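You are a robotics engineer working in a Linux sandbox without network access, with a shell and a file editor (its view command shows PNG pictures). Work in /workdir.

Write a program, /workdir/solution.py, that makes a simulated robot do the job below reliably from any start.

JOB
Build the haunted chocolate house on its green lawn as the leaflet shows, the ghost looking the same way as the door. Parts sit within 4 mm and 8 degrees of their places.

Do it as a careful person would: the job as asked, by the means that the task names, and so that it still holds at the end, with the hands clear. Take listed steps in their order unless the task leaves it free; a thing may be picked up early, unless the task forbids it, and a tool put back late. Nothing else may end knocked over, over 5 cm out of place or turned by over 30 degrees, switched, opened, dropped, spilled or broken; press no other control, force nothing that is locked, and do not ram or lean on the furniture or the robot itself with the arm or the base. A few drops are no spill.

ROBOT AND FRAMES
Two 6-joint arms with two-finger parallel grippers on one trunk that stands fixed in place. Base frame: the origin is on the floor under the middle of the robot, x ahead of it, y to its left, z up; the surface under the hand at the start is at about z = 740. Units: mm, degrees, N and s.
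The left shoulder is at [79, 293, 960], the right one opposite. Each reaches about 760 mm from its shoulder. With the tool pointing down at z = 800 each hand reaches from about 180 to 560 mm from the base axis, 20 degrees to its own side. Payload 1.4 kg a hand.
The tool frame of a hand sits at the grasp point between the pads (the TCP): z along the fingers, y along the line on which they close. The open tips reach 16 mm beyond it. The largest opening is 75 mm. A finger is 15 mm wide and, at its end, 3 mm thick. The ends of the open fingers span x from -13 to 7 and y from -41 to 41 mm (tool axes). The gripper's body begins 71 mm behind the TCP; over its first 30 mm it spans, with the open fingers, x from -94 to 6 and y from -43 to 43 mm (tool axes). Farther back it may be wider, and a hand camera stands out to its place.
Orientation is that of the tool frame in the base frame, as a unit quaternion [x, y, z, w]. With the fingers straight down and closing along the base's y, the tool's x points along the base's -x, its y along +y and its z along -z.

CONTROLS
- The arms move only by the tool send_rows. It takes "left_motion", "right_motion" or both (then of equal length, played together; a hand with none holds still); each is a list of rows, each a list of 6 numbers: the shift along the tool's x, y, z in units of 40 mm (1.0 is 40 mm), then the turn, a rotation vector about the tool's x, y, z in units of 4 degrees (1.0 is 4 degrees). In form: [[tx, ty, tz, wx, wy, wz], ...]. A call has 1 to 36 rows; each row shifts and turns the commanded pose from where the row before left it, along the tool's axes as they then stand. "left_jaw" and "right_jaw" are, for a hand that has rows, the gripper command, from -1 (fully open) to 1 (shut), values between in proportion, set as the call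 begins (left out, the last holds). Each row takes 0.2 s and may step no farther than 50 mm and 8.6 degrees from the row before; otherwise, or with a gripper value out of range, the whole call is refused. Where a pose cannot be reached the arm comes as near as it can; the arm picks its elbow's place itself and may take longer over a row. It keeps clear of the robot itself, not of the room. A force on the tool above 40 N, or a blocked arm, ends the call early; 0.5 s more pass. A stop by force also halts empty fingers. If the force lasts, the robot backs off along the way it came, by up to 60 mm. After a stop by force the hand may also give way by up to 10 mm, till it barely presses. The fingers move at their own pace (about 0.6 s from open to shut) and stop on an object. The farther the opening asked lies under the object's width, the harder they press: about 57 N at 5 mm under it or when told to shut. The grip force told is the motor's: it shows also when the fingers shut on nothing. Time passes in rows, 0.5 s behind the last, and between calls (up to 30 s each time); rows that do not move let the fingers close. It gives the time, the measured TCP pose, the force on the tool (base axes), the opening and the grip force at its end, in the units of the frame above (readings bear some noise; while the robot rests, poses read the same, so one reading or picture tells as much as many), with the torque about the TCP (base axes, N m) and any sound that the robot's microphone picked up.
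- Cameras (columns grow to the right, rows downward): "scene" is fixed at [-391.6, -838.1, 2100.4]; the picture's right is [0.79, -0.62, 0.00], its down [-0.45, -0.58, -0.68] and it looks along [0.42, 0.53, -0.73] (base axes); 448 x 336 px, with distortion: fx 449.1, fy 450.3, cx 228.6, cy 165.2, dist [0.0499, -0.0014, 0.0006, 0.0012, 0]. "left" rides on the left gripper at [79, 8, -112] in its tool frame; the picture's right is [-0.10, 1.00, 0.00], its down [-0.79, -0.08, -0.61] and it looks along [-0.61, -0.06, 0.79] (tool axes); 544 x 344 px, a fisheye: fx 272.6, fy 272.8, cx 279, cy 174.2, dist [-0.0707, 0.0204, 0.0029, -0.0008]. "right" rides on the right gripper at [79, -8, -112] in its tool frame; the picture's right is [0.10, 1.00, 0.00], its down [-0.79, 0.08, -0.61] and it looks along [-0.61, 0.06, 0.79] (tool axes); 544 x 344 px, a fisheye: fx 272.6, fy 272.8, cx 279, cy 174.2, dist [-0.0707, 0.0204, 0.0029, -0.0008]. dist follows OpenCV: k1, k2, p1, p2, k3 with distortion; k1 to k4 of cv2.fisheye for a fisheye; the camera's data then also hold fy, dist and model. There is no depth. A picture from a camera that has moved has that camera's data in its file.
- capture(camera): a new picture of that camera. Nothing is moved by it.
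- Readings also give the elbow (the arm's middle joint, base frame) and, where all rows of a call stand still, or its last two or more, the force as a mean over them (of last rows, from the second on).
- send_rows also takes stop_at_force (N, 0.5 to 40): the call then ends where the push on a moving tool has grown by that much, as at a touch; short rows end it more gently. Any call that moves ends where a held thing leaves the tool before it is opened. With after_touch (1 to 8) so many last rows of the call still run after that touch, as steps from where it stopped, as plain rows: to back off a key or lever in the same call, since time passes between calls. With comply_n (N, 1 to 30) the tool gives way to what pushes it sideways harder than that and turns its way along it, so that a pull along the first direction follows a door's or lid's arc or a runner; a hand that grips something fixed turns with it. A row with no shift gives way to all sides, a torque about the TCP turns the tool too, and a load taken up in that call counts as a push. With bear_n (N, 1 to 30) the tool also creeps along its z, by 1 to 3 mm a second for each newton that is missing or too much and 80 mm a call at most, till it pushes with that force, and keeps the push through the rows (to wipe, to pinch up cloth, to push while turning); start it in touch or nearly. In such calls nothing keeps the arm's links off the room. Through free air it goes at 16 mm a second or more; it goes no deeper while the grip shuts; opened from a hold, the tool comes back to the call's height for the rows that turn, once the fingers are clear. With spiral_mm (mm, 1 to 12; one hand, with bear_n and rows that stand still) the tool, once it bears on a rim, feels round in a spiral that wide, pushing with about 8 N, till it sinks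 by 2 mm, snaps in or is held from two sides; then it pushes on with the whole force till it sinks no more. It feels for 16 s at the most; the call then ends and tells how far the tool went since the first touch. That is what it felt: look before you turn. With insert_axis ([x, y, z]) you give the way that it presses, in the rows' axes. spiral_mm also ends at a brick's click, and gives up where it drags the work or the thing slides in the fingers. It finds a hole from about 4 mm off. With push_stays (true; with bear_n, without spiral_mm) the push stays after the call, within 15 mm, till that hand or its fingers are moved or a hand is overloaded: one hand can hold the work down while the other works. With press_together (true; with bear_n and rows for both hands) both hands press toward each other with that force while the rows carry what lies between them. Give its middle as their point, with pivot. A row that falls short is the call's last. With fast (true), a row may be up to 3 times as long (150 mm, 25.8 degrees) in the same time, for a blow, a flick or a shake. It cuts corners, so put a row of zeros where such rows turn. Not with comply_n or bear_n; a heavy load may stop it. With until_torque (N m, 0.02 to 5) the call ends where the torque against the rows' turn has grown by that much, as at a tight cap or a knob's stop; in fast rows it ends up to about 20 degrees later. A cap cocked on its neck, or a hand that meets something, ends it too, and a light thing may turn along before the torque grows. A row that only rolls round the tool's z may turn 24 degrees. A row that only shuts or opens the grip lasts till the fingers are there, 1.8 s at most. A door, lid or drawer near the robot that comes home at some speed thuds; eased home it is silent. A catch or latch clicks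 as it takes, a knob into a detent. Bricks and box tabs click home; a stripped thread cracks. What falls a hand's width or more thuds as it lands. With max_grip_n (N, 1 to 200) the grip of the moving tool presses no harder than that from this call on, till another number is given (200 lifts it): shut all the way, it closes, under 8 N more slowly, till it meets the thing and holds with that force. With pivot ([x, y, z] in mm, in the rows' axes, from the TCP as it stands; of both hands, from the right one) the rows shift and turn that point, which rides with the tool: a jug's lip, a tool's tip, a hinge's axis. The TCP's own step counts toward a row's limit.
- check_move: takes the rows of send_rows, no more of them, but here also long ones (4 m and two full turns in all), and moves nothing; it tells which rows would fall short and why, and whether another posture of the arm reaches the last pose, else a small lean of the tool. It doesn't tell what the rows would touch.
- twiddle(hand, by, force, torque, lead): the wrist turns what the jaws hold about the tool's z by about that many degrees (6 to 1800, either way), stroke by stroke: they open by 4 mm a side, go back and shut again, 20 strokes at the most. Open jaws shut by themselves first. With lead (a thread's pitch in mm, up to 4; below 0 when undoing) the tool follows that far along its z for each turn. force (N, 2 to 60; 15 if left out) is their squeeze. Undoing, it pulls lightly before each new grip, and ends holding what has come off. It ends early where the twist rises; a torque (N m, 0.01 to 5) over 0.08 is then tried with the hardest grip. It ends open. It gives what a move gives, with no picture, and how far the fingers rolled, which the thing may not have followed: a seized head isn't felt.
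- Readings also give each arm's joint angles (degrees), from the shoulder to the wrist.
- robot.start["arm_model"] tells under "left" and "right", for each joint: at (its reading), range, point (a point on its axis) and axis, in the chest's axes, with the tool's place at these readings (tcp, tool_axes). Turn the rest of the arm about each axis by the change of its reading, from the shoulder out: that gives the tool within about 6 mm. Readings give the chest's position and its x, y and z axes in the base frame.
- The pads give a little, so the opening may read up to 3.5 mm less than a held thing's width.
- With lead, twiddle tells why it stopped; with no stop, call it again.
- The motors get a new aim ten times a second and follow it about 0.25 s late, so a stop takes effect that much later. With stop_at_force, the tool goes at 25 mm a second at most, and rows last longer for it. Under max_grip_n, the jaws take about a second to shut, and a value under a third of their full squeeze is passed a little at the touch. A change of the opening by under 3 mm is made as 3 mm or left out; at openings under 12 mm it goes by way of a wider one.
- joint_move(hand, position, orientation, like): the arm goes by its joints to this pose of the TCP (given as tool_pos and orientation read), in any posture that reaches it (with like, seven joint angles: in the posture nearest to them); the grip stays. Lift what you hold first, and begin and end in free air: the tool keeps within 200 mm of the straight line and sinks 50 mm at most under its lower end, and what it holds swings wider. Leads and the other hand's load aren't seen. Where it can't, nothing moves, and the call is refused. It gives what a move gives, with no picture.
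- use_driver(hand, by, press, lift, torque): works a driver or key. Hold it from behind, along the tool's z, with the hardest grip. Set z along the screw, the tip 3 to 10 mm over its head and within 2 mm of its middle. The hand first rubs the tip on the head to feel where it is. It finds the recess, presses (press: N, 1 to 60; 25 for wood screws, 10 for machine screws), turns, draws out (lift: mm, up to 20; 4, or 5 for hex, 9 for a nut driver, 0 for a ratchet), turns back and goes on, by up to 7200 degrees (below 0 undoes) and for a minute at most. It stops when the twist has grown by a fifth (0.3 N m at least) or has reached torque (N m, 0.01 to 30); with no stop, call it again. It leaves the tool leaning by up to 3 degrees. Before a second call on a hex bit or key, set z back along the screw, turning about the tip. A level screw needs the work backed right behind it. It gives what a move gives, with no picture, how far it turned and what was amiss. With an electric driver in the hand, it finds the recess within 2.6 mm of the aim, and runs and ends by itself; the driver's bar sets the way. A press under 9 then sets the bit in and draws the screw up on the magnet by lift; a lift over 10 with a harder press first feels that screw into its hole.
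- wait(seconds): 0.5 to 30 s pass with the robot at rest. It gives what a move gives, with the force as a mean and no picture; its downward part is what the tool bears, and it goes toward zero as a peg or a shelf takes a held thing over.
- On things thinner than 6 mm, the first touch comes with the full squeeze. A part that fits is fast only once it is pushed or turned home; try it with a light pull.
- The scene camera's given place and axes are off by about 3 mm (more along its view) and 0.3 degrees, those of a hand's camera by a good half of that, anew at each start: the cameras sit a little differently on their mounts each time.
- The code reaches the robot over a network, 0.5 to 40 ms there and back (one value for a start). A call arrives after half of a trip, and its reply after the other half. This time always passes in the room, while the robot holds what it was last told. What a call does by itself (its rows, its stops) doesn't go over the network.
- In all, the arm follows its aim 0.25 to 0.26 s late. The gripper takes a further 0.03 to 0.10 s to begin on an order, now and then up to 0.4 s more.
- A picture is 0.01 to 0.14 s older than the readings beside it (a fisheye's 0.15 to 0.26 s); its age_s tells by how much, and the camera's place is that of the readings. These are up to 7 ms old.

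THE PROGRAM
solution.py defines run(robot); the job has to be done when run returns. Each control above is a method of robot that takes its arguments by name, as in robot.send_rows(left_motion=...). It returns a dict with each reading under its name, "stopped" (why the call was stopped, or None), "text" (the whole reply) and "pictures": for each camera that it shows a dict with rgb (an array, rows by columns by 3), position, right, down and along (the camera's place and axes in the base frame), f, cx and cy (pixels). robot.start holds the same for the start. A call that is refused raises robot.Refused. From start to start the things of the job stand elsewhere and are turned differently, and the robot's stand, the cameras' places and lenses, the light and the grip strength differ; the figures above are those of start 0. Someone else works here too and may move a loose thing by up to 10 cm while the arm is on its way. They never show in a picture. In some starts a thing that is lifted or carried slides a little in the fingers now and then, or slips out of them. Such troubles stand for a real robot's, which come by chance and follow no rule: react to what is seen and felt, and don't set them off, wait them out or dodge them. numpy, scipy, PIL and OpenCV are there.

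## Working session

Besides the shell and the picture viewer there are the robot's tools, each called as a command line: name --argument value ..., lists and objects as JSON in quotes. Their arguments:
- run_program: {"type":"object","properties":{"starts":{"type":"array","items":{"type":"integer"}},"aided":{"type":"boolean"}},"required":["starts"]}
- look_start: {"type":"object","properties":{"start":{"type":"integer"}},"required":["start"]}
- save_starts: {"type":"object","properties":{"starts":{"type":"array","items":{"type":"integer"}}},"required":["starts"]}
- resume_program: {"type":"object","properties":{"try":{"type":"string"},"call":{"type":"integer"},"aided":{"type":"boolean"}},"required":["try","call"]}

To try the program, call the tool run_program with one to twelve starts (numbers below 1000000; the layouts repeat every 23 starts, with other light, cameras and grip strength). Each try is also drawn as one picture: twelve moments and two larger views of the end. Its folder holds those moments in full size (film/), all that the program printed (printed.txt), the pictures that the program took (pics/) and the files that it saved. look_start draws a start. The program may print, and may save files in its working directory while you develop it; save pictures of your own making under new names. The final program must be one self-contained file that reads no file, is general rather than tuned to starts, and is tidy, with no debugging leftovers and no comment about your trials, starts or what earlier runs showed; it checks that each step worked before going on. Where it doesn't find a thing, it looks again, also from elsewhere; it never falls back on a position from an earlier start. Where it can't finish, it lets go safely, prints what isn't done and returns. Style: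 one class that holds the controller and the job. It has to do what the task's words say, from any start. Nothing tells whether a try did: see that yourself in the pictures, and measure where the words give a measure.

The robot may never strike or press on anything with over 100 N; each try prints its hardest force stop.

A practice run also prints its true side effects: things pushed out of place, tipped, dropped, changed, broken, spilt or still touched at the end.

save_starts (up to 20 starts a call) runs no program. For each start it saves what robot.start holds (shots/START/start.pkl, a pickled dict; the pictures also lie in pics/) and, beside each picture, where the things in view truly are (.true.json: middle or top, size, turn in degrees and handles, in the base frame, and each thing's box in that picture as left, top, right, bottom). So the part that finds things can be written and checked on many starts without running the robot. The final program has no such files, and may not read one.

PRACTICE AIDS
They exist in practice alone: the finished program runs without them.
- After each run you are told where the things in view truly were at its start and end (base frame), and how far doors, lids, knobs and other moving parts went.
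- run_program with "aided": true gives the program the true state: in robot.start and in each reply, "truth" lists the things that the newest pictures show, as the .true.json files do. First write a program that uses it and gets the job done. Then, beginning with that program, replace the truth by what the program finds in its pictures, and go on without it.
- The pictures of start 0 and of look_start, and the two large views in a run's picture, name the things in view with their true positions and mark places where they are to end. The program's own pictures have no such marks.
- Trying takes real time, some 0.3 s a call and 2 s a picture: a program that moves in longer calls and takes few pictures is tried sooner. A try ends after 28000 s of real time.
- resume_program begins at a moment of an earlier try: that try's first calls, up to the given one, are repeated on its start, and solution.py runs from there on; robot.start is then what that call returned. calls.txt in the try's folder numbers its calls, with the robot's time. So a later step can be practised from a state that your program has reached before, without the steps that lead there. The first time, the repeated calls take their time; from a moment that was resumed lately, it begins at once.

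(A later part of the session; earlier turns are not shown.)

```bash
cd /workdir && head -c 29000 src/p2.py
```

```text
# ---------------------------------------------------------------- the job

RACK = (('tombstone', -28, -96), ('tombstone', 28, -96), ('side wall', 0, -48), ('side wall', 0, 0),
        ('door gable', 0, 48), ('moon gable', 0, 96))
LOOSE = ('roof', 'tower', 'spire', 'ghost', 'pumpkin')
TRAYS = ('lawn', 'block')
POINTED = ('spire', 'ghost', 'pumpkin')
ROUND = ('tower', *POINTED)
LEAFLET_AREA = (620, 960), (-200, 480)
SURVEY = ((560, -330, -20), (330, -330, 20), (330, -60, 30), (580, -60, 20),
          (580, 170, -20), (330, 170, -30), (380, 430, 40), (580, 420, -10))

# The leaflet's steps: each part with its place (x, y, z, heading) on the lawn; the spire's is on the tower.
STEPS = (('side wall', (-76, 22, 6, 90)), ('side wall', (26, 22, 6, 90)), ('moon gable', (-25, 63, 6, 0)),
         ('door gable', (-25, -19, 6, 0)), ('roof', (-25, 22, 66, 0)), ('tower', (80, 32, 6, 0)),
         ('spire', (0, 0, 109, 0)), ('tombstone', (-54, -60, 6, 0)), ('tombstone', (-96, -60, 6, 0)),
         ('pumpkin', (28, -56, 6, 0)), ('ghost', (88, -48, 6, 0)))

# What has to come off again before a part can be put right.
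COVERS = {'side wall': 'roof', 'moon gable': 'roof', 'door gable': 'roof', 'tower': 'spire'}

# Half the width and the depth of each tab or peg.
FOOT = {'side wall': (26, 10), 'moon gable': (40, 10), 'door gable': (40, 10), 'tombstone': (13, 10),
        'tower': (20, 10), 'spire': (13.5, 9), 'ghost': (14, 10), 'pumpkin': (11, 10)}

# Grasps: the grasp point, the hand's headings, the width between the pads, the most that they may open beyond it
# and a cost. A tray is pinched by the web between two of its holes.
FACES, EDGES, ALL_ROUND = (0, 180), (90, 270), range(0, 360, 15)
GRASPS = {
    'side wall': [((0, 0, 54), FACES, 8, 24, 0), ((-14, 0, 54), FACES, 8, 24, 0.6), ((14, 0, 54), FACES, 8, 24, 0.6),
                  ((0, 0, 54), EDGES, 72, 3, 4)],
    'moon gable': [((0, 0, 88), FACES, 8, 24, 0)],
    'door gable': [((0, 0, 88), FACES, 8, 24, 0)],
    'tombstone': [((0, 0, 38), FACES, 8, 24, 0), ((0, 0, 47), FACES, 8, 24, 0.7),
                  ((0, 0, 36), EDGES, 30, 24, 0.2)],
    'roof': [((0, 0, 81), EDGES, 19, 24, 0), ((0, 0, 87), FACES, 19, 24, 0.5),
             ((0, 0, 86), (45, 225), 26.5, 24, 1.5), ((0, 0, 86), (135, 315), 26.5, 24, 1.5)],
    'tower': [((0, 0, 100), ALL_ROUND, 40, 24, 0)],
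    'spire': [((0, 0, 22), ALL_ROUND, 46, 24, 0)],
    'ghost': [((0, 0, 33), ALL_ROUND, 31, 24, 0)],
    'pumpkin': [((0, 0, 31), ALL_ROUND, 39.5, 24, 0)],
    'block': [((0, -24, 18), FACES, 39, 5, 0)],
    'lawn': [((46, 32, 16), EDGES, 31, 5, 0.3), ((-54, -39.5, 16), FACES, 32, 5, 0.6),
             ((84.3, -11.6, 16), (5.7, 185.7), 49, 17, 0)],
}
LEANS = range(-72, 73, 8)

# Pinches for a part that has fallen over: the point, the line along which the fingers close and the width there.
GABLE_PINCHES = [((side * x, 0, z), line, width) for side in (-1, 1) for x, z, line, width in
                 ((55.2, 38.9, (0.14 * side, 0, 0.99), 61.3), (42, 24, (0, 1, 0), 8), (38, 66, (0, 1, 0), 8))]
PINCHES = {
    'side wall': [((0, 0, 32), (0, 0, 1), 64), ((-14, 0, 32), (0, 0, 1), 64), ((14, 0, 32), (0, 0, 1), 64),
                  *(((x, 0, z), (0, 1, 0), 8) for x in (-24, 24) for z in (22, 52))],
    'moon gable': GABLE_PINCHES, 'door gable': GABLE_PINCHES,
    'tombstone': [((0, 0, 15), (1, 0, 0), 30), ((0, 0, 24), (1, 0, 0), 30), ((0, 0, 9), (0, 1, 0), 8)],
    'roof': [((side * x, y, z), (0.67 * side, 0, 0.74), 5) for side in (-1, 1)
             for x, y, z in ((55.5, 0, 11.7), (37, -42, 28.5), (37, 42, 28.5))],
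    'tower': [((0, 0, 55), (1, 0, 0), 40), ((0, 0, 35), (1, 0, 0), 40)],
    'spire': [((0, 0, 13), (1, 0, 0), 46)],
    'ghost': [((0, 0, 15), (1, 0, 0), 33), ((0, 0, 26), (1, 0, 0), 30)],
    'pumpkin': [((0, 0, 22), (1, 0, 0), 39.5), ((0, 0, 23), (0.9, 0, 0.44), 38.5), ((0, 0, 23), (0.9, 0, -0.44), 38.5)],
}
# Poses in which a hand may offer a thing to the other one.
MEETINGS = np.tile(np.eye(4), (5000, 1, 1))
MEETINGS[:, :3, :3] = Rotation.random(len(MEETINGS), random_state=0).as_matrix()
MEETINGS[:, :3, 3] = np.random.default_rng(0).uniform((300, -220, 850), (520, 220, 1020), (len(MEETINGS), 3))
# The ways along which a fallen part may be pushed, and the tool's poses about its fingertips meanwhile.
PUSHES = turn(Z, np.arange(0, 360, 15))[:, None, :3, 0] * np.arange(0, 81, 8)[:, None]
PUSHERS = (turn(Z, np.arange(0, 360, 30))[:, None] @ turn(Y, [-45, -22, 0, 22, 45]) @ DOWN @ shift(z=-16)).reshape(-1, 4, 4)
WITHDRAWAL = np.array([shift(z=-z) for z in (0, 10, 22, 38, 58, 85)])
GRIP, DRAG_GRIP = 30.0, 45.0
HOPELESS, HANDING_ON, DRAG_COST = 40.0, 3.0, 2.5
RISE, DIP, WEB_DEPTH, FREE_AIR, ARMS_APART = 14.0, 5.0, 7.5, 16.0, 14.0
DIP_STEPS = np.c_[np.sin(np.arange(1, 13) * np.pi / 3) * np.linspace(1.2, 2.4, 12), np.linspace(2.5, -4, 12)]
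WIGGLE = np.array([(0, 2, 0, 0, 0, 1), (-2, 0, 0, 0, -1, 0), (0, -2, 0, 0, 0, -1), (2, 0, 0, 0, 1, 0), (0, 1, 0, 0, 0, -1),
                   (-1, 0, 0, 0, 1, 0), (0, -1, 0, 0, 0, 1), (1, 0, 0, 0, -1, 0), (0, 0, 0, 0, 0, 0)])
ATTEMPTS = 24
WAY_STEPS = np.array([0, 7, 15, 25, 36, 50, 65, 82, 100, 125])
AROUND = turn(Z, np.arange(0, 360, 30))[:, :3, 0]
BEARINGS = box((-1, 0, 1), (-1, 1), (-1, 0.3, 2))
# How far the shoulder lifts at the start and at the end of a way, and how steeply.
ARCHES = [(0, 0, 1)] + [(*lifts, steepness) for steepness in (1, 3) for lifts in
                        ((10, 10), (22, 10), (10, 22), (22, 22), (36, 22), (22, 36), (36, 36), (55, 55))]
READY, PARKED = np.array([[0.0, 5.0, 85.0, 65.0, 90.0, 0.0], [-55.0, -15.0, 115.0, 80.0, 90.0, 0.0]])
# The shifts (x, y, heading) that a tray may be dragged by, and the cost of a step to a neighbouring one.
MOVES = np.stack(np.mgrid[-280:81:20, -240:241:20, -180:181:10], -1)
MOVE_COST = length(np.stack(np.mgrid[-1:2, -1:2, -1:2], -1) * [0.12, 0.12, 0.15])
ROW = np.array([40, 40, 40, 4, 4, 4])

FACE = np.array([(-5.5, -13, 42.4), (5.5, -13, 42.4), (0, -14.7, 32.4)])
FACINGS = np.arange(-180, 180, 1.0)
DRIFT = np.array([1.3, 1.3, 1.8, 0.25, 0.25, 0.22])
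JOLT = np.array([4, 4, 4, 1, 1, 1])
# Errors that all of a thing's outline shares: in its pose, in the width of its edges (pixels) and in its size.
OUTLINE_ERROR = np.array([0.12, 0.12, 0.12, 0.1, 0.1, 0.1, 0.3, 0.008])


def spread(*deviations):
    return np.diag(np.square(deviations, dtype=float))


def foot_ends(kind, tool):
    """The two ends of a tab or peg, either of which may go into the hole first, and the lean that lowers it by DIP."""
    half = FOOT[kind][0]
    heading = np.degrees(np.arctan2(-tool[0, 1], tool[1, 1])) if kind in ROUND else 0
    return turn(Z, heading + np.array([0, 180])) @ shift(half), np.degrees(np.arcsin(min(DIP / (2 * half), 0.2)))


def on_table(pose):
    """The nearest pose that stands upright on the table."""
    return shift(*pose[:2, 3], TABLE) @ turn(Z, np.degrees(np.arctan2(pose[1, 0], pose[0, 0])))


def table_grid(area, stride):
    return np.stack(np.meshgrid(np.arange(*area[0], stride), np.arange(*area[1], stride), TABLE), -1).reshape(-1, 3)


def distinct(thing, scored, apart, count):
    """The best of some scored poses of a thing that differ from each other by this distance."""
    ends = thing.shape.middle + thing.shape.radius * np.array([(0, 0, 1), (0, 0, -1), (thing.kind not in ROUND, 0, 0)])
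    chosen = []
    for score, pose in sorted(scored, key=lambda entry: -entry[0]):
        if all(length(apply(pose, ends) - apply(other, ends)).max() > apart for _, other in chosen):
            chosen.append((score, pose))
            if len(chosen) == count:
                break
    return chosen


def list_grasps(kind):
    """All grasps of a thing, with the tool's pose in its frame. On a tray the fingertips reach into its holes."""
    grasps, tip = [], skin(gripper_bodies(0.0)[-1], 2.0)
    tools = turn(Y, LEANS) @ DOWN
    for tool, points in zip(tools, apply(tools, tip)) if kind in TRAYS else ():
        sunk = points[points[:, 2] < points[:, 2].min() + WEB_DEPTH]
        tool[:3, 3] = -(sunk[:, 0].min() + sunk[:, 0].max()) / 2, 0, -sunk[:, 2].max()
    for point, headings, width, spare, cost in GRASPS.get(kind, ()):
        for heading, (lean, tool) in itertools.product(headings, zip(LEANS, tools)):
            grasps.append(Record(point=point, pose=shift(*point) @ turn(Z, heading) @ tool, width=width, spare=spare,
                                 cost=cost + (lean / 35) ** 2 + 9 * (kind in TRAYS and lean > 0), failures=0,
                                 pinch=False, sink=0))
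    return grasps


class Builder:
    """Finds the parts, moves the arms and builds the house."""

    def __init__(self, robot):
        self.robot = robot
        self.reply = robot.start
        self.frames = []
        self.covariance = np.zeros((0, 0))
        self.arms = {hand: self.add_arm(hand) for hand in SIDE}
        self.watcher, self.resting, self.edge = None, True, 340.0
        self.things = []
        self.lawn, self.block, self.leaflet, self.tips = map(self.add_thing, (*TRAYS, 'leaflet', 'fingertips'))
        for kind, x, y in RACK:
            self.add_thing(kind, self.block, shift(x, y, 8), spread(0.4, 0.4, 0.1, 0.4, 0.1, 0.3))
        for kind in LOOSE:
            self.add_thing(kind)
        self.parts, self.block_home = [], None
        for kind, spot in STEPS:
            part = next(thing for thing in self.things if thing.kind == kind and thing.spot is None)
            part.base, part.spot = self.parts[-1] if kind == 'spire' else self.lawn, spot
            self.parts.append(part)

    # ------------------------------------------------------------ what is known: a tree of uncertain frames

    def add_frame(self, parent, pose, covariance, **more):
        size = len(self.covariance)
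        frame = Record(parent=parent, pose=pose, span=slice(size, size + 6), arm=None)
        vars(frame).update(more)
        self.covariance = np.pad(self.covariance, (0, 6))
        self.covariance[frame.span, frame.span] = covariance
        self.frames.append(frame)
        return frame

    def add_arm(self, hand):
        """An arm with its errors. At the start they leave the tool's place as it is read."""
        tool = self.read_tool(hand)
        arm = Record(hand=hand, command=tool, joints=arm_joints(hand, tool), offsets=np.zeros(6), held=None, grasp=None,
                     gap=self.reply[hand + '_finger_gap'], table=np.array([5.0, 0.26, -0.45], np.float32), parked=False)
        arm.mount = between(tool, self.camera_pose(self.reply['pictures'][hand]))
        arm.mount[:3, 3] = CAMERA_PLACE * [1, SIDE[hand], 1]
        arm.base = self.add_frame(None, np.eye(4), spread(3.5, 3.5, 3, 0.3, 0.7, 0.3))
        arm.chain = self.add_frame(arm.base, np.eye(4), spread(0.6, 1, 0.6, 3.2, 1.8, 1.8), arm=arm)
        arm.flange = self.add_frame(arm.chain, shift(1, 0, -3), spread(2.5, 2.5, 3.5, 0.4, 0.4, 0.4))
        arm.tool = self.add_frame(arm.flange, np.eye(4), spread(*DRIFT))
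        arm.camera = self.add_frame(arm.tool, arm.mount, spread(1.4, 1.4, 1.8, 0.17, 0.17, 0.17))
        pose, rates = self.relative(None, arm.chain)
        change, first = np.eye(len(self.covariance)), arm.base.span.start
        change[first:first + 3, first + 3:] = -pose[:3, :3] @ rates[:3, first + 3:]
        self.covariance = change @ self.covariance @ change.T
        return arm

    def add_thing(self, kind, parent=None, pose=None, covariance=0.0):
        thing = self.add_frame(parent, pose, covariance, kind=kind, number=len(self.things), shape=MODELS[kind],
                               support=0.0, shown=0, missed=False, dropped=None, origin=None, attempts=0, misses=0,
                               face=np.zeros(len(FACINGS)), grasps=list_grasps(kind), base=None, spot=None)
        self.things.append(thing)
        return thing

    def read_tool(self, hand):
        pose = shift(*self.reply[hand + '_tool_pos'])
        pose[:3, :3] = Rotation.from_quat(self.reply[hand + '_orientation']).as_matrix()
        return pose

    @staticmethod
    def camera_pose(picture):
        pose = shift(*picture['position'])
        pose[:3, :3] = Rotation.from_matrix(np.array([picture[k] for k in ('right', 'down', 'along')]).T).as_matrix()
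        return pose

    def locate(self, frame):
        """A frame's pose in the room, and the small step in the room's axes that each error gives it."""
        if frame is None:
            return np.eye(4), np.zeros((6, len(self.covariance)))
        pose, rates = self.locate(frame.parent)
        if frame.arm:
            arm = frame.arm
            *joints, pose = pose @ np.array(arm_frames(arm.hand, arm.joints + arm.offsets))
            rates[:, frame.span] = np.transpose([adjoint(joint)[:, 3 + axis] for joint, axis in zip(joints, JOINT_AXES)])
            rates[:, frame.span] *= joint_signs(arm.hand)
        else:
            pose = pose @ frame.pose
            rates[:, frame.span] = adjoint(pose)
        return pose, rates

    def place(self, frame):
        if frame is None:
            return np.eye(4)
        own = arm_frames(frame.arm.hand, frame.arm.joints + frame.arm.offsets)[-1] if frame.arm else frame.pose
        return self.place(frame.parent) @ own

    def relative(self, base, frame):
        """A frame's pose in another, and the small step in its own axes that each error gives it."""
        (base_pose, base_rates), (pose, rates) = self.locate(base), self.locate(frame)
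        return between(base_pose, pose), adjoint(np.linalg.inv(pose)) @ (rates - base_rates)

    def known(self, frame):
        return frame is None or (frame.pose is not None and self.known(frame.parent))

    def family(self, thing):
        return [thing] + [member for child in self.things if child.parent is thing for member in self.family(child)]

    def correct(self, errors):
        for frame in self.frames:
            if frame.arm:
                frame.arm.offsets = frame.arm.offsets + errors[frame.span]
            elif frame.pose is not None and errors[frame.span].any():
                frame.pose = frame.pose @ as_pose(errors[frame.span])

    def remember(self):
        return ([(frame.parent, frame.pose) for frame in self.frames], [arm.offsets for arm in self.arms.values()],
                self.covariance.copy())

    def restore(self, memory):
        for frame, (parent, pose) in zip(self.frames, memory[0]):
            frame.parent, frame.pose = parent, pose
        for arm, offsets in zip(self.arms.values(), memory[1]):
            arm.offsets = offsets
        self.covariance = memory[2].copy()

    def loosen(self, frame, covariance):
        self.covariance[frame.span, frame.span] += covariance

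    def renew(self, frame, kept, covariance):
        """Keeps a part of a frame's error, given as a matrix, and adds a new one."""
        self.covariance[frame.span] = kept @ self.covariance[frame.span]
        self.covariance[:, frame.span] = self.covariance[:, frame.span] @ kept.T
        self.loosen(frame, covariance)

    def reset(self, frame, parent, pose, covariance):
        frame.parent, frame.pose = parent, pose
        self.renew(frame, np.zeros((6, 6)), covariance)

    def hand_over(self, thing, parent):
        """Makes a thing move with another frame from now on."""
        thing.pose, rates = self.relative(parent, thing)
        thing.parent = parent
        change = np.eye(len(self.covariance))
        change[thing.span] = rates
        self.covariance = change @ self.covariance @ change.T

    def follow(self, arm, joints):
        """Takes new joint readings. The part of the arm's error that holds for one posture fades as the arm moves."""
        moved = length(joints - arm.joints)
        kept = np.exp(-moved / 60) * (0.7 + 0.3 * np.exp(-moved))
        arm.joints = joints
        arm.tool.pose = as_pose(kept * as_step(arm.tool.pose))
        self.renew(arm.tool, kept * np.eye(6), spread(*DRIFT) * (1 - kept ** 2))

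    def take_readings(self, reply):
        self.reply = reply
        for arm in self.arms.values():
            arm.gap = reply[arm.hand + '_finger_gap']
            self.follow(arm, arm_joints(arm.hand, self.read_tool(arm.hand)))

    def body(self, arm, joints):
        """An arm in a posture, as models with their poses."""
        frames = arm.base.pose @ np.array(arm_frames(arm.hand, joints + arm.offsets))
        frames[-1] = self.tool_at(arm, joints)
        return [(shape, frames[k]) for k, shape in LINKS.items()] + [(gripper(round(arm.gap)), frames[-1])]

    # ------------------------------------------------------------ seeing

    def make_view(self, arm, picture):
        """A picture with the odds of each colour, and the parts of the robot that may hide something in it."""
        other, camera = self.arms[OTHER[arm.hand]], self.place(arm.camera)
        screens = [(gripper(round(arm.gap)), self.place(arm.tool)), (ROBOT_TRUNK, np.eye(4)), *self.body(other, other.joints)]
        rgb = picture['rgb'].astype(np.float32)
        view = Record(arm=arm, joints=arm.joints, lens=picture, rgb=rgb,
                      screens=[(shape, between(camera, pose)) for shape, pose in screens])
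        shade = shades(cv2.GaussianBlur(rgb, (0, 0), 0.8))
        view.table = self.table_shade(view, shade)
        shade -= view.table
        odds = np.stack([likeness(shade, colour) ** 7 / COLOUR_VOLUME[colour] for colour in COLOUR.values()])
        view.odds = odds / (odds.sum(0) + 2.0)
        return view

    def table_shade(self, view, shade):
        """The commonest light wooden shade where the table should show; it gives the picture's exposure and cast."""
        height, width = shade.shape[:2]
        pixels = np.stack(np.meshgrid(np.arange(4, width, 8), np.arange(4, height, 8)), -1).reshape(-1, 2)
        rays, camera = to_rays(view.lens, pixels), self.place(view.arm.camera)
        heading = rays @ camera[:3, :3].T
        spots = camera[:3, 3] + heading * ((TABLE - camera[2, 3]) / np.minimum(heading[:, 2], -0.01))[:, None]
        values = shade[pixels[:, 1], pixels[:, 0]]
        bare = ((np.abs(spots[:, 0] - 450) < 250) & (np.abs(spots[:, 1]) < 650) & (rays[:, 2] > 0.55)
                & np.isinf(self.cast(view, rays)[0]) & (values[:, 1] > 0.05) & (values[:, 2] < -0.25) & (values[:, 0] > 4.3))
        if bare.sum() >= 20:
            values = values[bare]
            alike = length((values[:, None, 1:] - values[:, 1:]) / (0.03, 0.05)) < 1
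            values = values[alike[alike.sum(1).argmax()]]
            view.arm.table = np.r_[np.percentile(values[:, 0], 70), values[:, 1:].mean(0)].astype(np.float32)
        return view.arm.table

    def cast(self, view, rays):
        """The depth, the colour and the number of the thing that each ray meets first (-1: none, or the robot)."""
        camera = self.place(view.arm.camera)
        depth = np.min([first_hits(shape, pose, rays)[0] for shape, pose in view.screens], 0)
        colour, owner = np.where(np.isinf(depth), -1, COLOUR['black']), np.full(len(rays), -1)
        for number, thing in enumerate(self.things):
            if self.known(thing):
                reach, piece = first_hits(thing.shape, between(camera, self.place(thing)), rays)
                nearer = reach < depth
                depth[nearer], colour[nearer], owner[nearer] = reach[nearer], thing.shape.colours[piece[nearer]], number
        return depth, colour, owner

    @staticmethod
    def framed(view, pixels):
        inside = ((pixels > 5) & (pixels < np.array(view.rgb.shape[1::-1]) - 6)).all(-1)
        return inside & (length(pixels - (view.lens['cx'], view.lens['cy'])) < 268)

    def outline(self, view, things, spacing=4.0):
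        """The points where the picture should show a border between two colours on these things."""
        camera, parts = self.place(view.arm.camera), []
        for thing in things:
            pose = between(camera, self.place(thing))
            points, pixels, normals, piece, crease = contour(thing.shape, pose, view.lens, spacing)
            wall = ((pixels - to_pixels(view.lens, apply(pose, points - [0, 0, 10]))) * normals).sum(1)
            inner = np.where((thing.kind == 'tower') & at_tower_windows(points), COLOUR['wood'], thing.shape.colours[piece])
            parts.append((np.full(len(points), thing.number), points, pixels, normals, crease, wall, inner,
                          length(apply(pose, points))))
        owner, points, pixels, normals, crease, wall, inner, depth = map(np.concatenate, zip(*parts))
        framed = self.framed(view, pixels) & (inner != COLOUR['wood'])
        framed &= (owner != self.lawn.number) | (points[:, 2] > 1)  # the side of the lawn's plate mirrors the table
        framed &= (inner != COLOUR['hole']) | (wall < 0.3) | (wall > 2.5)  # a sliver of a hole's wall blurs its rim
        line = Record(owner=owner, crease=crease, points=points, pixels=pixels, normals=normals, inner=inner, depth=depth)
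        line = self.select(line, framed)
        probes = line.pixels + np.array([-2.0, 0.7, 2.5])[:, None, None] * line.normals
        depth, colour, owner = (values.reshape(3, -1) for values in self.cast(view, to_rays(view.lens, probes.reshape(-1, 2))))
        line.outer = np.where(colour[2] == COLOUR['wood'], -1, colour[2])
        own = (owner[0] == line.owner) & (colour[0] == line.inner)
        free = ((colour[1:] != line.inner) & ((depth[1:] > line.depth - 3) | (owner[1:] == line.owner))).all(0)
        free = np.where(line.crease, (owner[2] == line.owner) & (np.abs(depth[1] - line.depth) < 3), free)
        alike = (line.inner == COLOUR['grey']) & (line.outer == COLOUR['hole'])
        return self.select(line, own & free & ~alike & (colour[1] == colour[2]) & (colour[2] != COLOUR['black']))

    @staticmethod
    def select(line, chosen):
        return Record(**{name: values[chosen] for name, values in vars(line).items()})

    def members(self, view, line):
        """For each thing on an outline: the thing, its points' places in the outline, its pose and its error rates."""
        for number in np.unique(line.owner):
            thing = self.things[number]
            yield (thing, line.owner == number, *self.relative(view.arm.camera, thing))

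    def align(self, view, line):
        """Searches the likely errors, the most telling first, for those that lay an outline on its colours.

        Returns them with the match (up to 1).
        """
        line = self.select(line, np.unique(np.linspace(0, len(line.owner) - 1, 120).astype(int)))
        rates = np.zeros((len(line.owner), 2, len(self.covariance)))
        for _, own, pose, errors in self.members(view, line):
            rates[own] = pixel_rates(view.lens, pose, line.points[own]) @ errors
        across = (rates * line.normals[..., None]).sum(1)
        sizes, shapes = np.linalg.eigh(across @ self.covariance @ across.T)
        sizes, shapes = np.sqrt(np.maximum(sizes[:-7:-1], 1e-9)), shapes[:, :-7:-1]
        modes = self.covariance @ across.T @ shapes / sizes
        moves, sizes = rates @ modes, sizes / np.sqrt(len(shapes))
        hollow = line.inner == COLOUR['hole']
        colour, normals = np.where(hollow, line.outer, line.inner), np.where(hollow[:, None], -line.normals, line.normals)
        height, width = view.rgb.shape[:2]

        def match(amounts, apart):
            pixels = line.pixels + np.einsum('pak,nk->npa', moves, amounts)
            total = 0
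            for offset in (-apart, -apart / 2, apart / 2, apart):
                column, row = np.moveaxis(np.rint(pixels + offset * normals).astype(int), -1, 0)
                total = total - np.sign(offset) * view.odds[colour, row.clip(0, height - 1), column.clip(0, width - 1)]
            return total.mean(1) / 2 - 0.006 * (amounts ** 2).sum(1)

        amounts = np.zeros(len(sizes))
        rough = float(np.clip(1.5 * sizes[2], 3, 10))
        for pair, apart, span in (([0, 1], rough, 3.3), ([2, 3], rough, 3.0), ([0, 1], 4, 1.0), ([4, 5], 3, 3.0),
                                  ([2, 3], 3, 1.0), ([0, 1], 3, 0.3)):
            counts = np.minimum(span * sizes[pair] / (apart / 3), 22).astype(int)
            trials = np.tile(amounts, ((2 * counts + 1).prod(), 1))
            trials[:, pair] += list(itertools.product(*(np.linspace(-span, span, 2 * n + 1) * (n > 0) for n in counts)))
            amounts = trials[match(trials, apart).argmax()]
        return modes @ amounts, match(amounts[None], 3)[0]

    def fit(self, view, things, by_colour=True):
        """Updates everything with the edges of these things. Returns the share of their outline that was met."""
        for thing in things:
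            thing.support, thing.shown = 0.0, 0
        line = self.outline(view, things)
        if len(line.owner) < 10:
            return 0.0
        size = len(self.covariance)
        errors = self.align(view, line)[0] if by_colour else np.zeros(size)
        self.correct(errors)
        for reach in (6, 3, 2):
            line = self.outline(view, things)
            if len(line.owner) < 10:
                return 0.0
            misses, quality = find_edges(view, line.pixels, line.normals, line.inner, line.outer, reach)
            members = []
            for thing, own, pose, rates in self.members(view, line):
                across = (pixel_rates(view.lens, pose, line.points[own]) * line.normals[own, :, None]).sum(1)
                nearer = across[:, :3] @ (np.linalg.inv(pose)[:3, 3] - thing.shape.middle) * (thing.kind not in TRAYS)
                members.append((thing, own, across, rates, np.c_[across, np.ones(len(across)), nearer] * OUTLINE_ERROR))
            left, change = misses.copy(), np.zeros(size)
            for tolerance in (reach / 2, reach / 3, reach / 5):
                weights = np.where(quality > 0.08, quality, 0) / (1 + (left / tolerance) ** 2) ** 2 / 0.35 ** 2
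                information, pull = np.zeros((size, size)), np.zeros(size)
                for _, own, across, rates, biases in members:
                    weighted, common = across.T * weights[own], biases.T * weights[own]
                    weighted -= weighted @ biases @ np.linalg.solve(np.eye(len(common)) + common @ biases, common)
                    information += rates.T @ weighted @ across @ rates
                    pull += rates.T @ weighted @ misses[own]
                after = np.linalg.solve(np.eye(size) + self.covariance @ information, self.covariance)
                change = after @ (pull + information @ errors) - errors
                for _, own, across, rates, _ in members:
                    left[own] = misses[own] - across @ rates @ change
            self.correct(change)
            errors = errors + change
        self.covariance = (after + after.T) / 2
        met = (quality > 0.12) & (np.abs(left) < 1.0)
        for thing, own, *_ in members:
            thing.support, thing.shown = met[own].mean(), own.sum()
        view.fits = getattr(view, 'fits', []) + [(line, misses, quality, left)]
        return met.mean()

    def try_fit(self, view, thing, enough):
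        """Fits a thing and all that it carries; keeps the result only if enough of the outline is met."""
        memory = self.remember()
        support = self.fit(view, self.family(thing))
        if support < enough:
            self.restore(memory)
        return support

    def calibrate(self, view):
        """Finds how the camera sits on its hand from the open fingertips in its picture."""
        without_tips = Record(**dict(vars(view), screens=[(dark(gripper_bodies(OPEN, 2.0)[:-2]), view.screens[0][1])]))
        self.reset(self.tips, view.arm.tool, np.eye(4), spread(0.7, 0.2, 0.7, 0.3, 0.3, 0.3))
        self.try_fit(without_tips, self.tips, 0.5)
        self.reset(self.tips, None, None, 0.0)

    def read_face(self, view, ghost):
        """Adds up, for every way that the ghost may look, how dark the places of its eyes and mouth are. Old views fade."""
        pose = between(self.place(view.arm.camera), self.place(ghost))
        spots = apply(turn(Z, FACINGS), FACE)
        outward = unit(spots * [1, 1, 0]) @ pose[:3, :3].T
        seen = apply(pose, spots)
        depth, _, owner = self.cast(view, unit(seen).reshape(-1, 3))
        facing = -(unit(seen) * outward).sum(-1)
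        weight = np.clip(4 * facing - 0.3, 0, 1) * (owner == ghost.number).reshape(facing.shape)
        bright = cv2.GaussianBlur(shades(view.rgb)[..., 0], (0, 0), max(0.5, 350 / length(pose[:3, 3])))
        above, centre, below = (sample(bright, to_pixels(view.lens, apply(pose, spots + [0, 0, z]))) for z in (5.5, 0, -5.5))
        weight *= self.framed(view, to_pixels(view.lens, seen))
        darkness = (weight * (np.clip(np.minimum(above, below) - centre, 0, 0.8) - 0.04)).sum(1)
        ghost.face += ndimage.gaussian_filter1d(darkness, 6, mode='wrap')
        ghost.face *= 4 / max(ghost.face.max(), 4)

    def clues(self, view):
        """For every third pixel of a view: the odds of each colour, and the depth and colour of what is known 
```

```bash
cd /workdir && tail -c +28900 src/p2.py
```

```text
"For every third pixel of a view: the odds of each colour, and the depth and colour of what is known there."""
        self.follow(view.arm, view.joints)
        pixels = np.stack(np.meshgrid(np.arange(1, view.rgb.shape[1], 3), np.arange(1, view.rgb.shape[0], 3)), -1)
        depth, colour, _ = (values.reshape(pixels.shape[:2])
                            for values in self.cast(view, to_rays(view.lens, pixels.reshape(-1, 2))))
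        camera = np.linalg.inv(self.place(view.arm.camera)).astype(np.float32)
        odds = np.array([cv2.blur(odds, (3, 3)) for odds in view.odds])
        odds[COLOUR['green']] = cv2.dilate(odds[[COLOUR['green'], COLOUR['moss']]].sum(0), np.ones((5, 5)))
        return Record(camera=camera, lens=view.lens, depth=depth, colour=colour, framed=self.framed(view, pixels),
                      odds=odds[:, 1::3, 1::3])

    def stands_shown(self, thing, views):
        """Upright poses on the table at which a thing's colours show in these views, the best first, and their spacing."""
        thing.pose = np.eye(4)
        members = [(member.shape, self.place(member)) for member in self.family(thing)]
        thing.pose = None
        inner = np.vstack([apply(pose, (corners + corners.mean(0)) / 2) for shape, pose in members
                           for corners, colour in shape.pieces[:shape.bodies] if colour != 'wood'])
        inner = inner[np.linspace(0, len(inner) - 1, 16).astype(int)]
        outer = np.vstack([apply(pose, shape.corners) for shape, pose in members])
        outer = outer[(outer @ AROUND.T).argmax(0)]
        outer = outer * [1, 1, 0] + [0, 0, inner[:, 2].mean()] + AROUND * (8 + 0.2 * (outer * AROUND).sum(1))[:, None]
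        colours = sorted({colour for shape, _ in members for colour in shape.colours} - {COLOUR['wood']})
        clues = [self.clues(view) for view in views]
        for clue in clues:
            bare = clue.framed & (clue.colour < 0)
            clue.image = np.dstack([clue.odds[colours].sum(0) * bare, bare])
        stride = np.ptp(outer[:, :2], axis=0).min() * (0.22 if thing.kind in ROUND else 0.12)
        grid, found, best = table_grid(LEAFLET_AREA if thing is self.leaflet else WORK_AREA, stride), [], []
        for yaw in self.yaws(thing, 30):
            points = (grid[:, None] + apply(turn(Z, yaw), np.vstack([inner, outer]))).astype(np.float32)
            total = sum(sample(clue.image, (to_pixels(clue.lens, apply(clue.camera, points)) - 1) / 3) for clue in clues)
            within, without = total[:, :len(inner)].sum(1), total[:, len(inner):].sum(1)
            score = within[:, 0] / (within[:, 1] + 0.3 * len(inner)) - without[:, 0] / (without[:, 1] + 1)
            found += [(score[k], shift(*grid[k]) @ turn(Z, yaw)) for k in np.argsort(-score)[:40]]
        for score, stand in sorted(found, key=lambda entry: -entry[0]):
            if score > 0.08 and all(length((stand - other)[:3, 3]) > 3 * stride for other in best):
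                best.append(stand)
        return best[:4], stride

    def yaws(self, thing, step):
        if thing is self.leaflet:
            return np.arange(-120, -59, step)
        return np.arange(0, 1 if thing.kind in ROUND else 180 if thing.kind == 'roof' else 360, step)

    def suppose(self, thing, stand, stride):
        """Stands a thing on the table in the mind, about a stride from where it may be."""
        self.reset(thing, None, stand, spread(stride, stride, 0.3, 0.1, 0.1, 0 if thing.kind in ROUND else 7))

    def facing(self, thing, views):
        """The views that should show a thing, the best first."""
        sizes = []
        for view in views:
            self.follow(view.arm, view.joints)
            sizes.append(len(self.outline(view, self.family(thing)).owner))
        return [views[k] for k in np.argsort(sizes)[::-1] if sizes[k] >= 12]

    def confirm(self, thing, views):
        """Fits a thing in each of these views. Returns the share of its outline that was met."""
        met = shown = 0
        for view in views:
            self.follow(view.arm, view.joints)
            support = self.try_fit(view, thing, 0.55)
            count = sum(member.shown for member in self.family(thing))
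            met, shown = met + support * count, shown + count
        return met / (shown + 8)

    def settle_on(self, thing, memory):
        """Ends a search with what it has found. Returns whether the thing is known."""
        self.restore(memory)
        self.take_readings(self.reply)
        thing.face, thing.missed = np.zeros(len(FACINGS)), False
        return thing.pose is not None

    def seek(self, thing, views):
        """Finds a thing that stands on the table in these views. It stays unknown unless its outline is met well."""
        thing.parent = None
        stands, stride = self.stands_shown(thing, views)
        blank = self.remember()
        best = 0.5, blank
        for stand in stands:
            self.suppose(thing, stand, stride)
            ranked, matches = self.facing(thing, views), []
            for yaw in self.yaws(thing, 15) if ranked else ():
                self.follow(ranked[0].arm, ranked[0].joints)
                self.suppose(thing, shift(*stand[:3, 3]) @ turn(Z, yaw), stride)
                line = self.outline(ranked[0], self.family(thing), spacing=7.0)
                if len(line.owner) >= 6:
                    errors, match = self.align(ranked[0], line)
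                    matches.append((match, thing.pose @ as_pose(errors[thing.span] * [1, 1, 0, 0, 0, 1])))
            for _, pose in sorted(matches, key=lambda entry: -entry[0])[:3]:
                self.suppose(thing, pose, stride)
                best = max(best, (self.confirm(thing, ranked[:5]), self.remember()), key=lambda entry: entry[0])
                self.restore(blank)
            self.restore(blank)
            if best[0] > 0.7:
                break
        return self.settle_on(thing, best[1])

    @staticmethod
    def colour_match(thing, clues, poses):
        """How much of what is not yet explained in some views a part would explain at these poses; about 1 at best."""
        (points, normals, colours), scores = surface(thing.kind), 0
        for clue in clues:
            local = clue.camera @ poses.astype(np.float32)
            seen = apply(local, points)
            depth = length(seen)
            area = -np.einsum('npk,npk->np', normals @ local[:, :3, :3].swapaxes(1, 2), seen) / depth ** 3
            column, row = np.moveaxis((to_pixels(clue.lens, seen) / 3).astype(int), -1, 0)
            row, column = row.clip(0, len(clue.depth) - 1), column.clip(0, len(clue.depth[0]) - 1)
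            odds = clue.odds[colours, row, column]
            gains = odds * (clue.colour[row, column] != colours) - 0.4 * (1 - odds)
            scores += (gains * area.clip(0) * clue.framed[row, column] * (depth < clue.depth[row, column] + 4)).mean(1)
        return scores * 4e5 / len(clues)

    def lies_shown(self, thing, clues):
        """Poses of any kind at which a part's colours show best, with their scores; by random search."""
        middle, radius, random = thing.shape.middle, thing.shape.radius, np.random.default_rng(thing.attempts)

        def rated(middles, attitudes):
            """The poses, none of them sunk into the table, and their scores. Nothing stands on its tip."""
            poses = np.tile(np.eye(4), (len(middles), 1, 1))
            poses[:, :3, :3], poses[:, :3, 3] = attitudes, middles - attitudes @ middle
            height = apply(poses, thing.shape.corners)[..., 2].min(1) - TABLE
            poses[:, 2, 3] -= height.clip(max=0)
            steady = (poses[:, 2, 2] > -0.9) | (thing.kind not in POINTED)
            return poses, self.colour_match(thing, clues, poses) * (1 - height.clip(0) / 400) * steady

        grid = table_grid(((self.edge, WORK_AREA[0][1]), WORK_AREA[1]), 8)[:, None] + np.outer([8, 25, 50, 90], [0, 0, 1])
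        glow, found = 0, []
        for clue in clues:
            news = sum(clue.odds[colour] * (clue.colour != colour) for colour in set(surface(thing.kind)[2])) * clue.framed
            news = cv2.blur(news, (int(radius / 5),) * 2)
            glow += np.sqrt(sample(news, to_pixels(clue.lens, apply(clue.camera, grid)) / 3).clip(0))
        for _ in range(3):
            spot = grid.reshape(-1, 3)[glow.argmax()]
            glow[length((grid - spot)[..., :2]) < 1.5 * radius] = 0
            rests = turn(Z, random.uniform(0, 360, 2000)) @ turn(X, random.choice([0, 90, 90, -90], 2000))
            attitudes = np.vstack([rests, MEETINGS[:2000]])[:, :3, :3]
            poses, scores = rated(spot + random.normal(size=(len(attitudes), 3)) * (3 + radius / 6), attitudes)
            found += zip(scores, poses)
        seeds = np.array([pose for _, pose in distinct(thing, found, 0.6 * radius, 30)])
        for stride in np.geomspace(0.2, 0.015, 20):
            steps = random.normal(size=(len(seeds), 50, 6)) * stride * (np.arange(50) > 0)[:, None]
            turns = Rotation.from_rotvec(1.3 * steps[..., 3:].reshape(-1, 3)).as_matrix()
            poses, scores = rated((apply(seeds, middle[None]) + 0.7 * radius * steps[..., :3]).reshape(-1, 3),
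                                  turns @ seeds[:, :3, :3].repeat(50, 0))
            chosen = scores.reshape(-1, 50).argmax(1) + 50 * np.arange(len(seeds))
            seeds = poses[chosen]
        return distinct(thing, zip(scores[chosen], seeds), 0.4 * radius, 8)

    def seek_fallen(self, thing, views):
        """Finds a part in these views, however it lies. It stays unknown unless two views show its outline well."""
        clues, about = {id(view): self.clues(view) for view in views}, adjoint(shift(*thing.shape.middle))
        guesses, blank = self.lies_shown(thing, clues.values()), self.remember()
        best, doubt = (0.0, blank), about @ spread(3, 3, 3, 8, 8, 8 * (thing.kind not in ROUND)) @ about.T
        for _, pose in guesses:
            self.reset(thing, None, pose, doubt)
            ranked, supports, merit = self.facing(thing, views), [], 1.0
            for view in ranked if len(ranked) >= 2 and self.confirm(thing, ranked) > 0.4 else ():
                supports.append(self.confirm(thing, [view]))
                clues[id(view)].camera = np.linalg.inv(self.place(view.arm.camera)).astype(np.float32)
                merit += self.colour_match(thing, [clues[id(view)]], thing.pose[None])[0] / max(guesses[0][0], 0.1)
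                merit += (supports[-1] - 0.4) * thing.shown / thing.shape.radius
            if sum(support > 0.5 for support in supports) >= 2:
                self.loosen(thing, doubt / 9)
                best = max(best, (merit, self.remember()), key=lambda entry: entry[0])
            self.restore(blank)
        return self.settle_on(thing, best[1])

    def find_edge(self, views):
        """Finds where the table begins: before that the pictures show something else, or nothing."""
        xs = np.arange(WORK_AREA[0][0], 400, 3.0)
        grid = np.stack(np.meshgrid(xs, np.arange(-400, 501, 10.0), TABLE), -1)[:, :, 0]
        votes = np.full(grid.shape[:2], -0.02)
        for view in views:
            self.follow(view.arm, view.joints)
            rays = unit(apply(np.linalg.inv(self.place(view.arm.camera)), grid))
            pixels = to_pixels(view.lens, rays)
            bare = self.framed(view, pixels) & (self.cast(view, rays.reshape(-1, 3))[1] < 0).reshape(votes.shape)
            votes += bare * (sample(view.odds[COLOUR['table']], pixels) - 0.3)
        self.take_readings(self.reply)
        feet = [apply(thing.pose, thing.shape.corners)[:, 0].min() for thing in self.things
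                if thing.parent is None and thing.pose is not None]
        self.edge = min(xs[np.cumsum(votes.sum(0)).argmin()] + 3, *feet)
```

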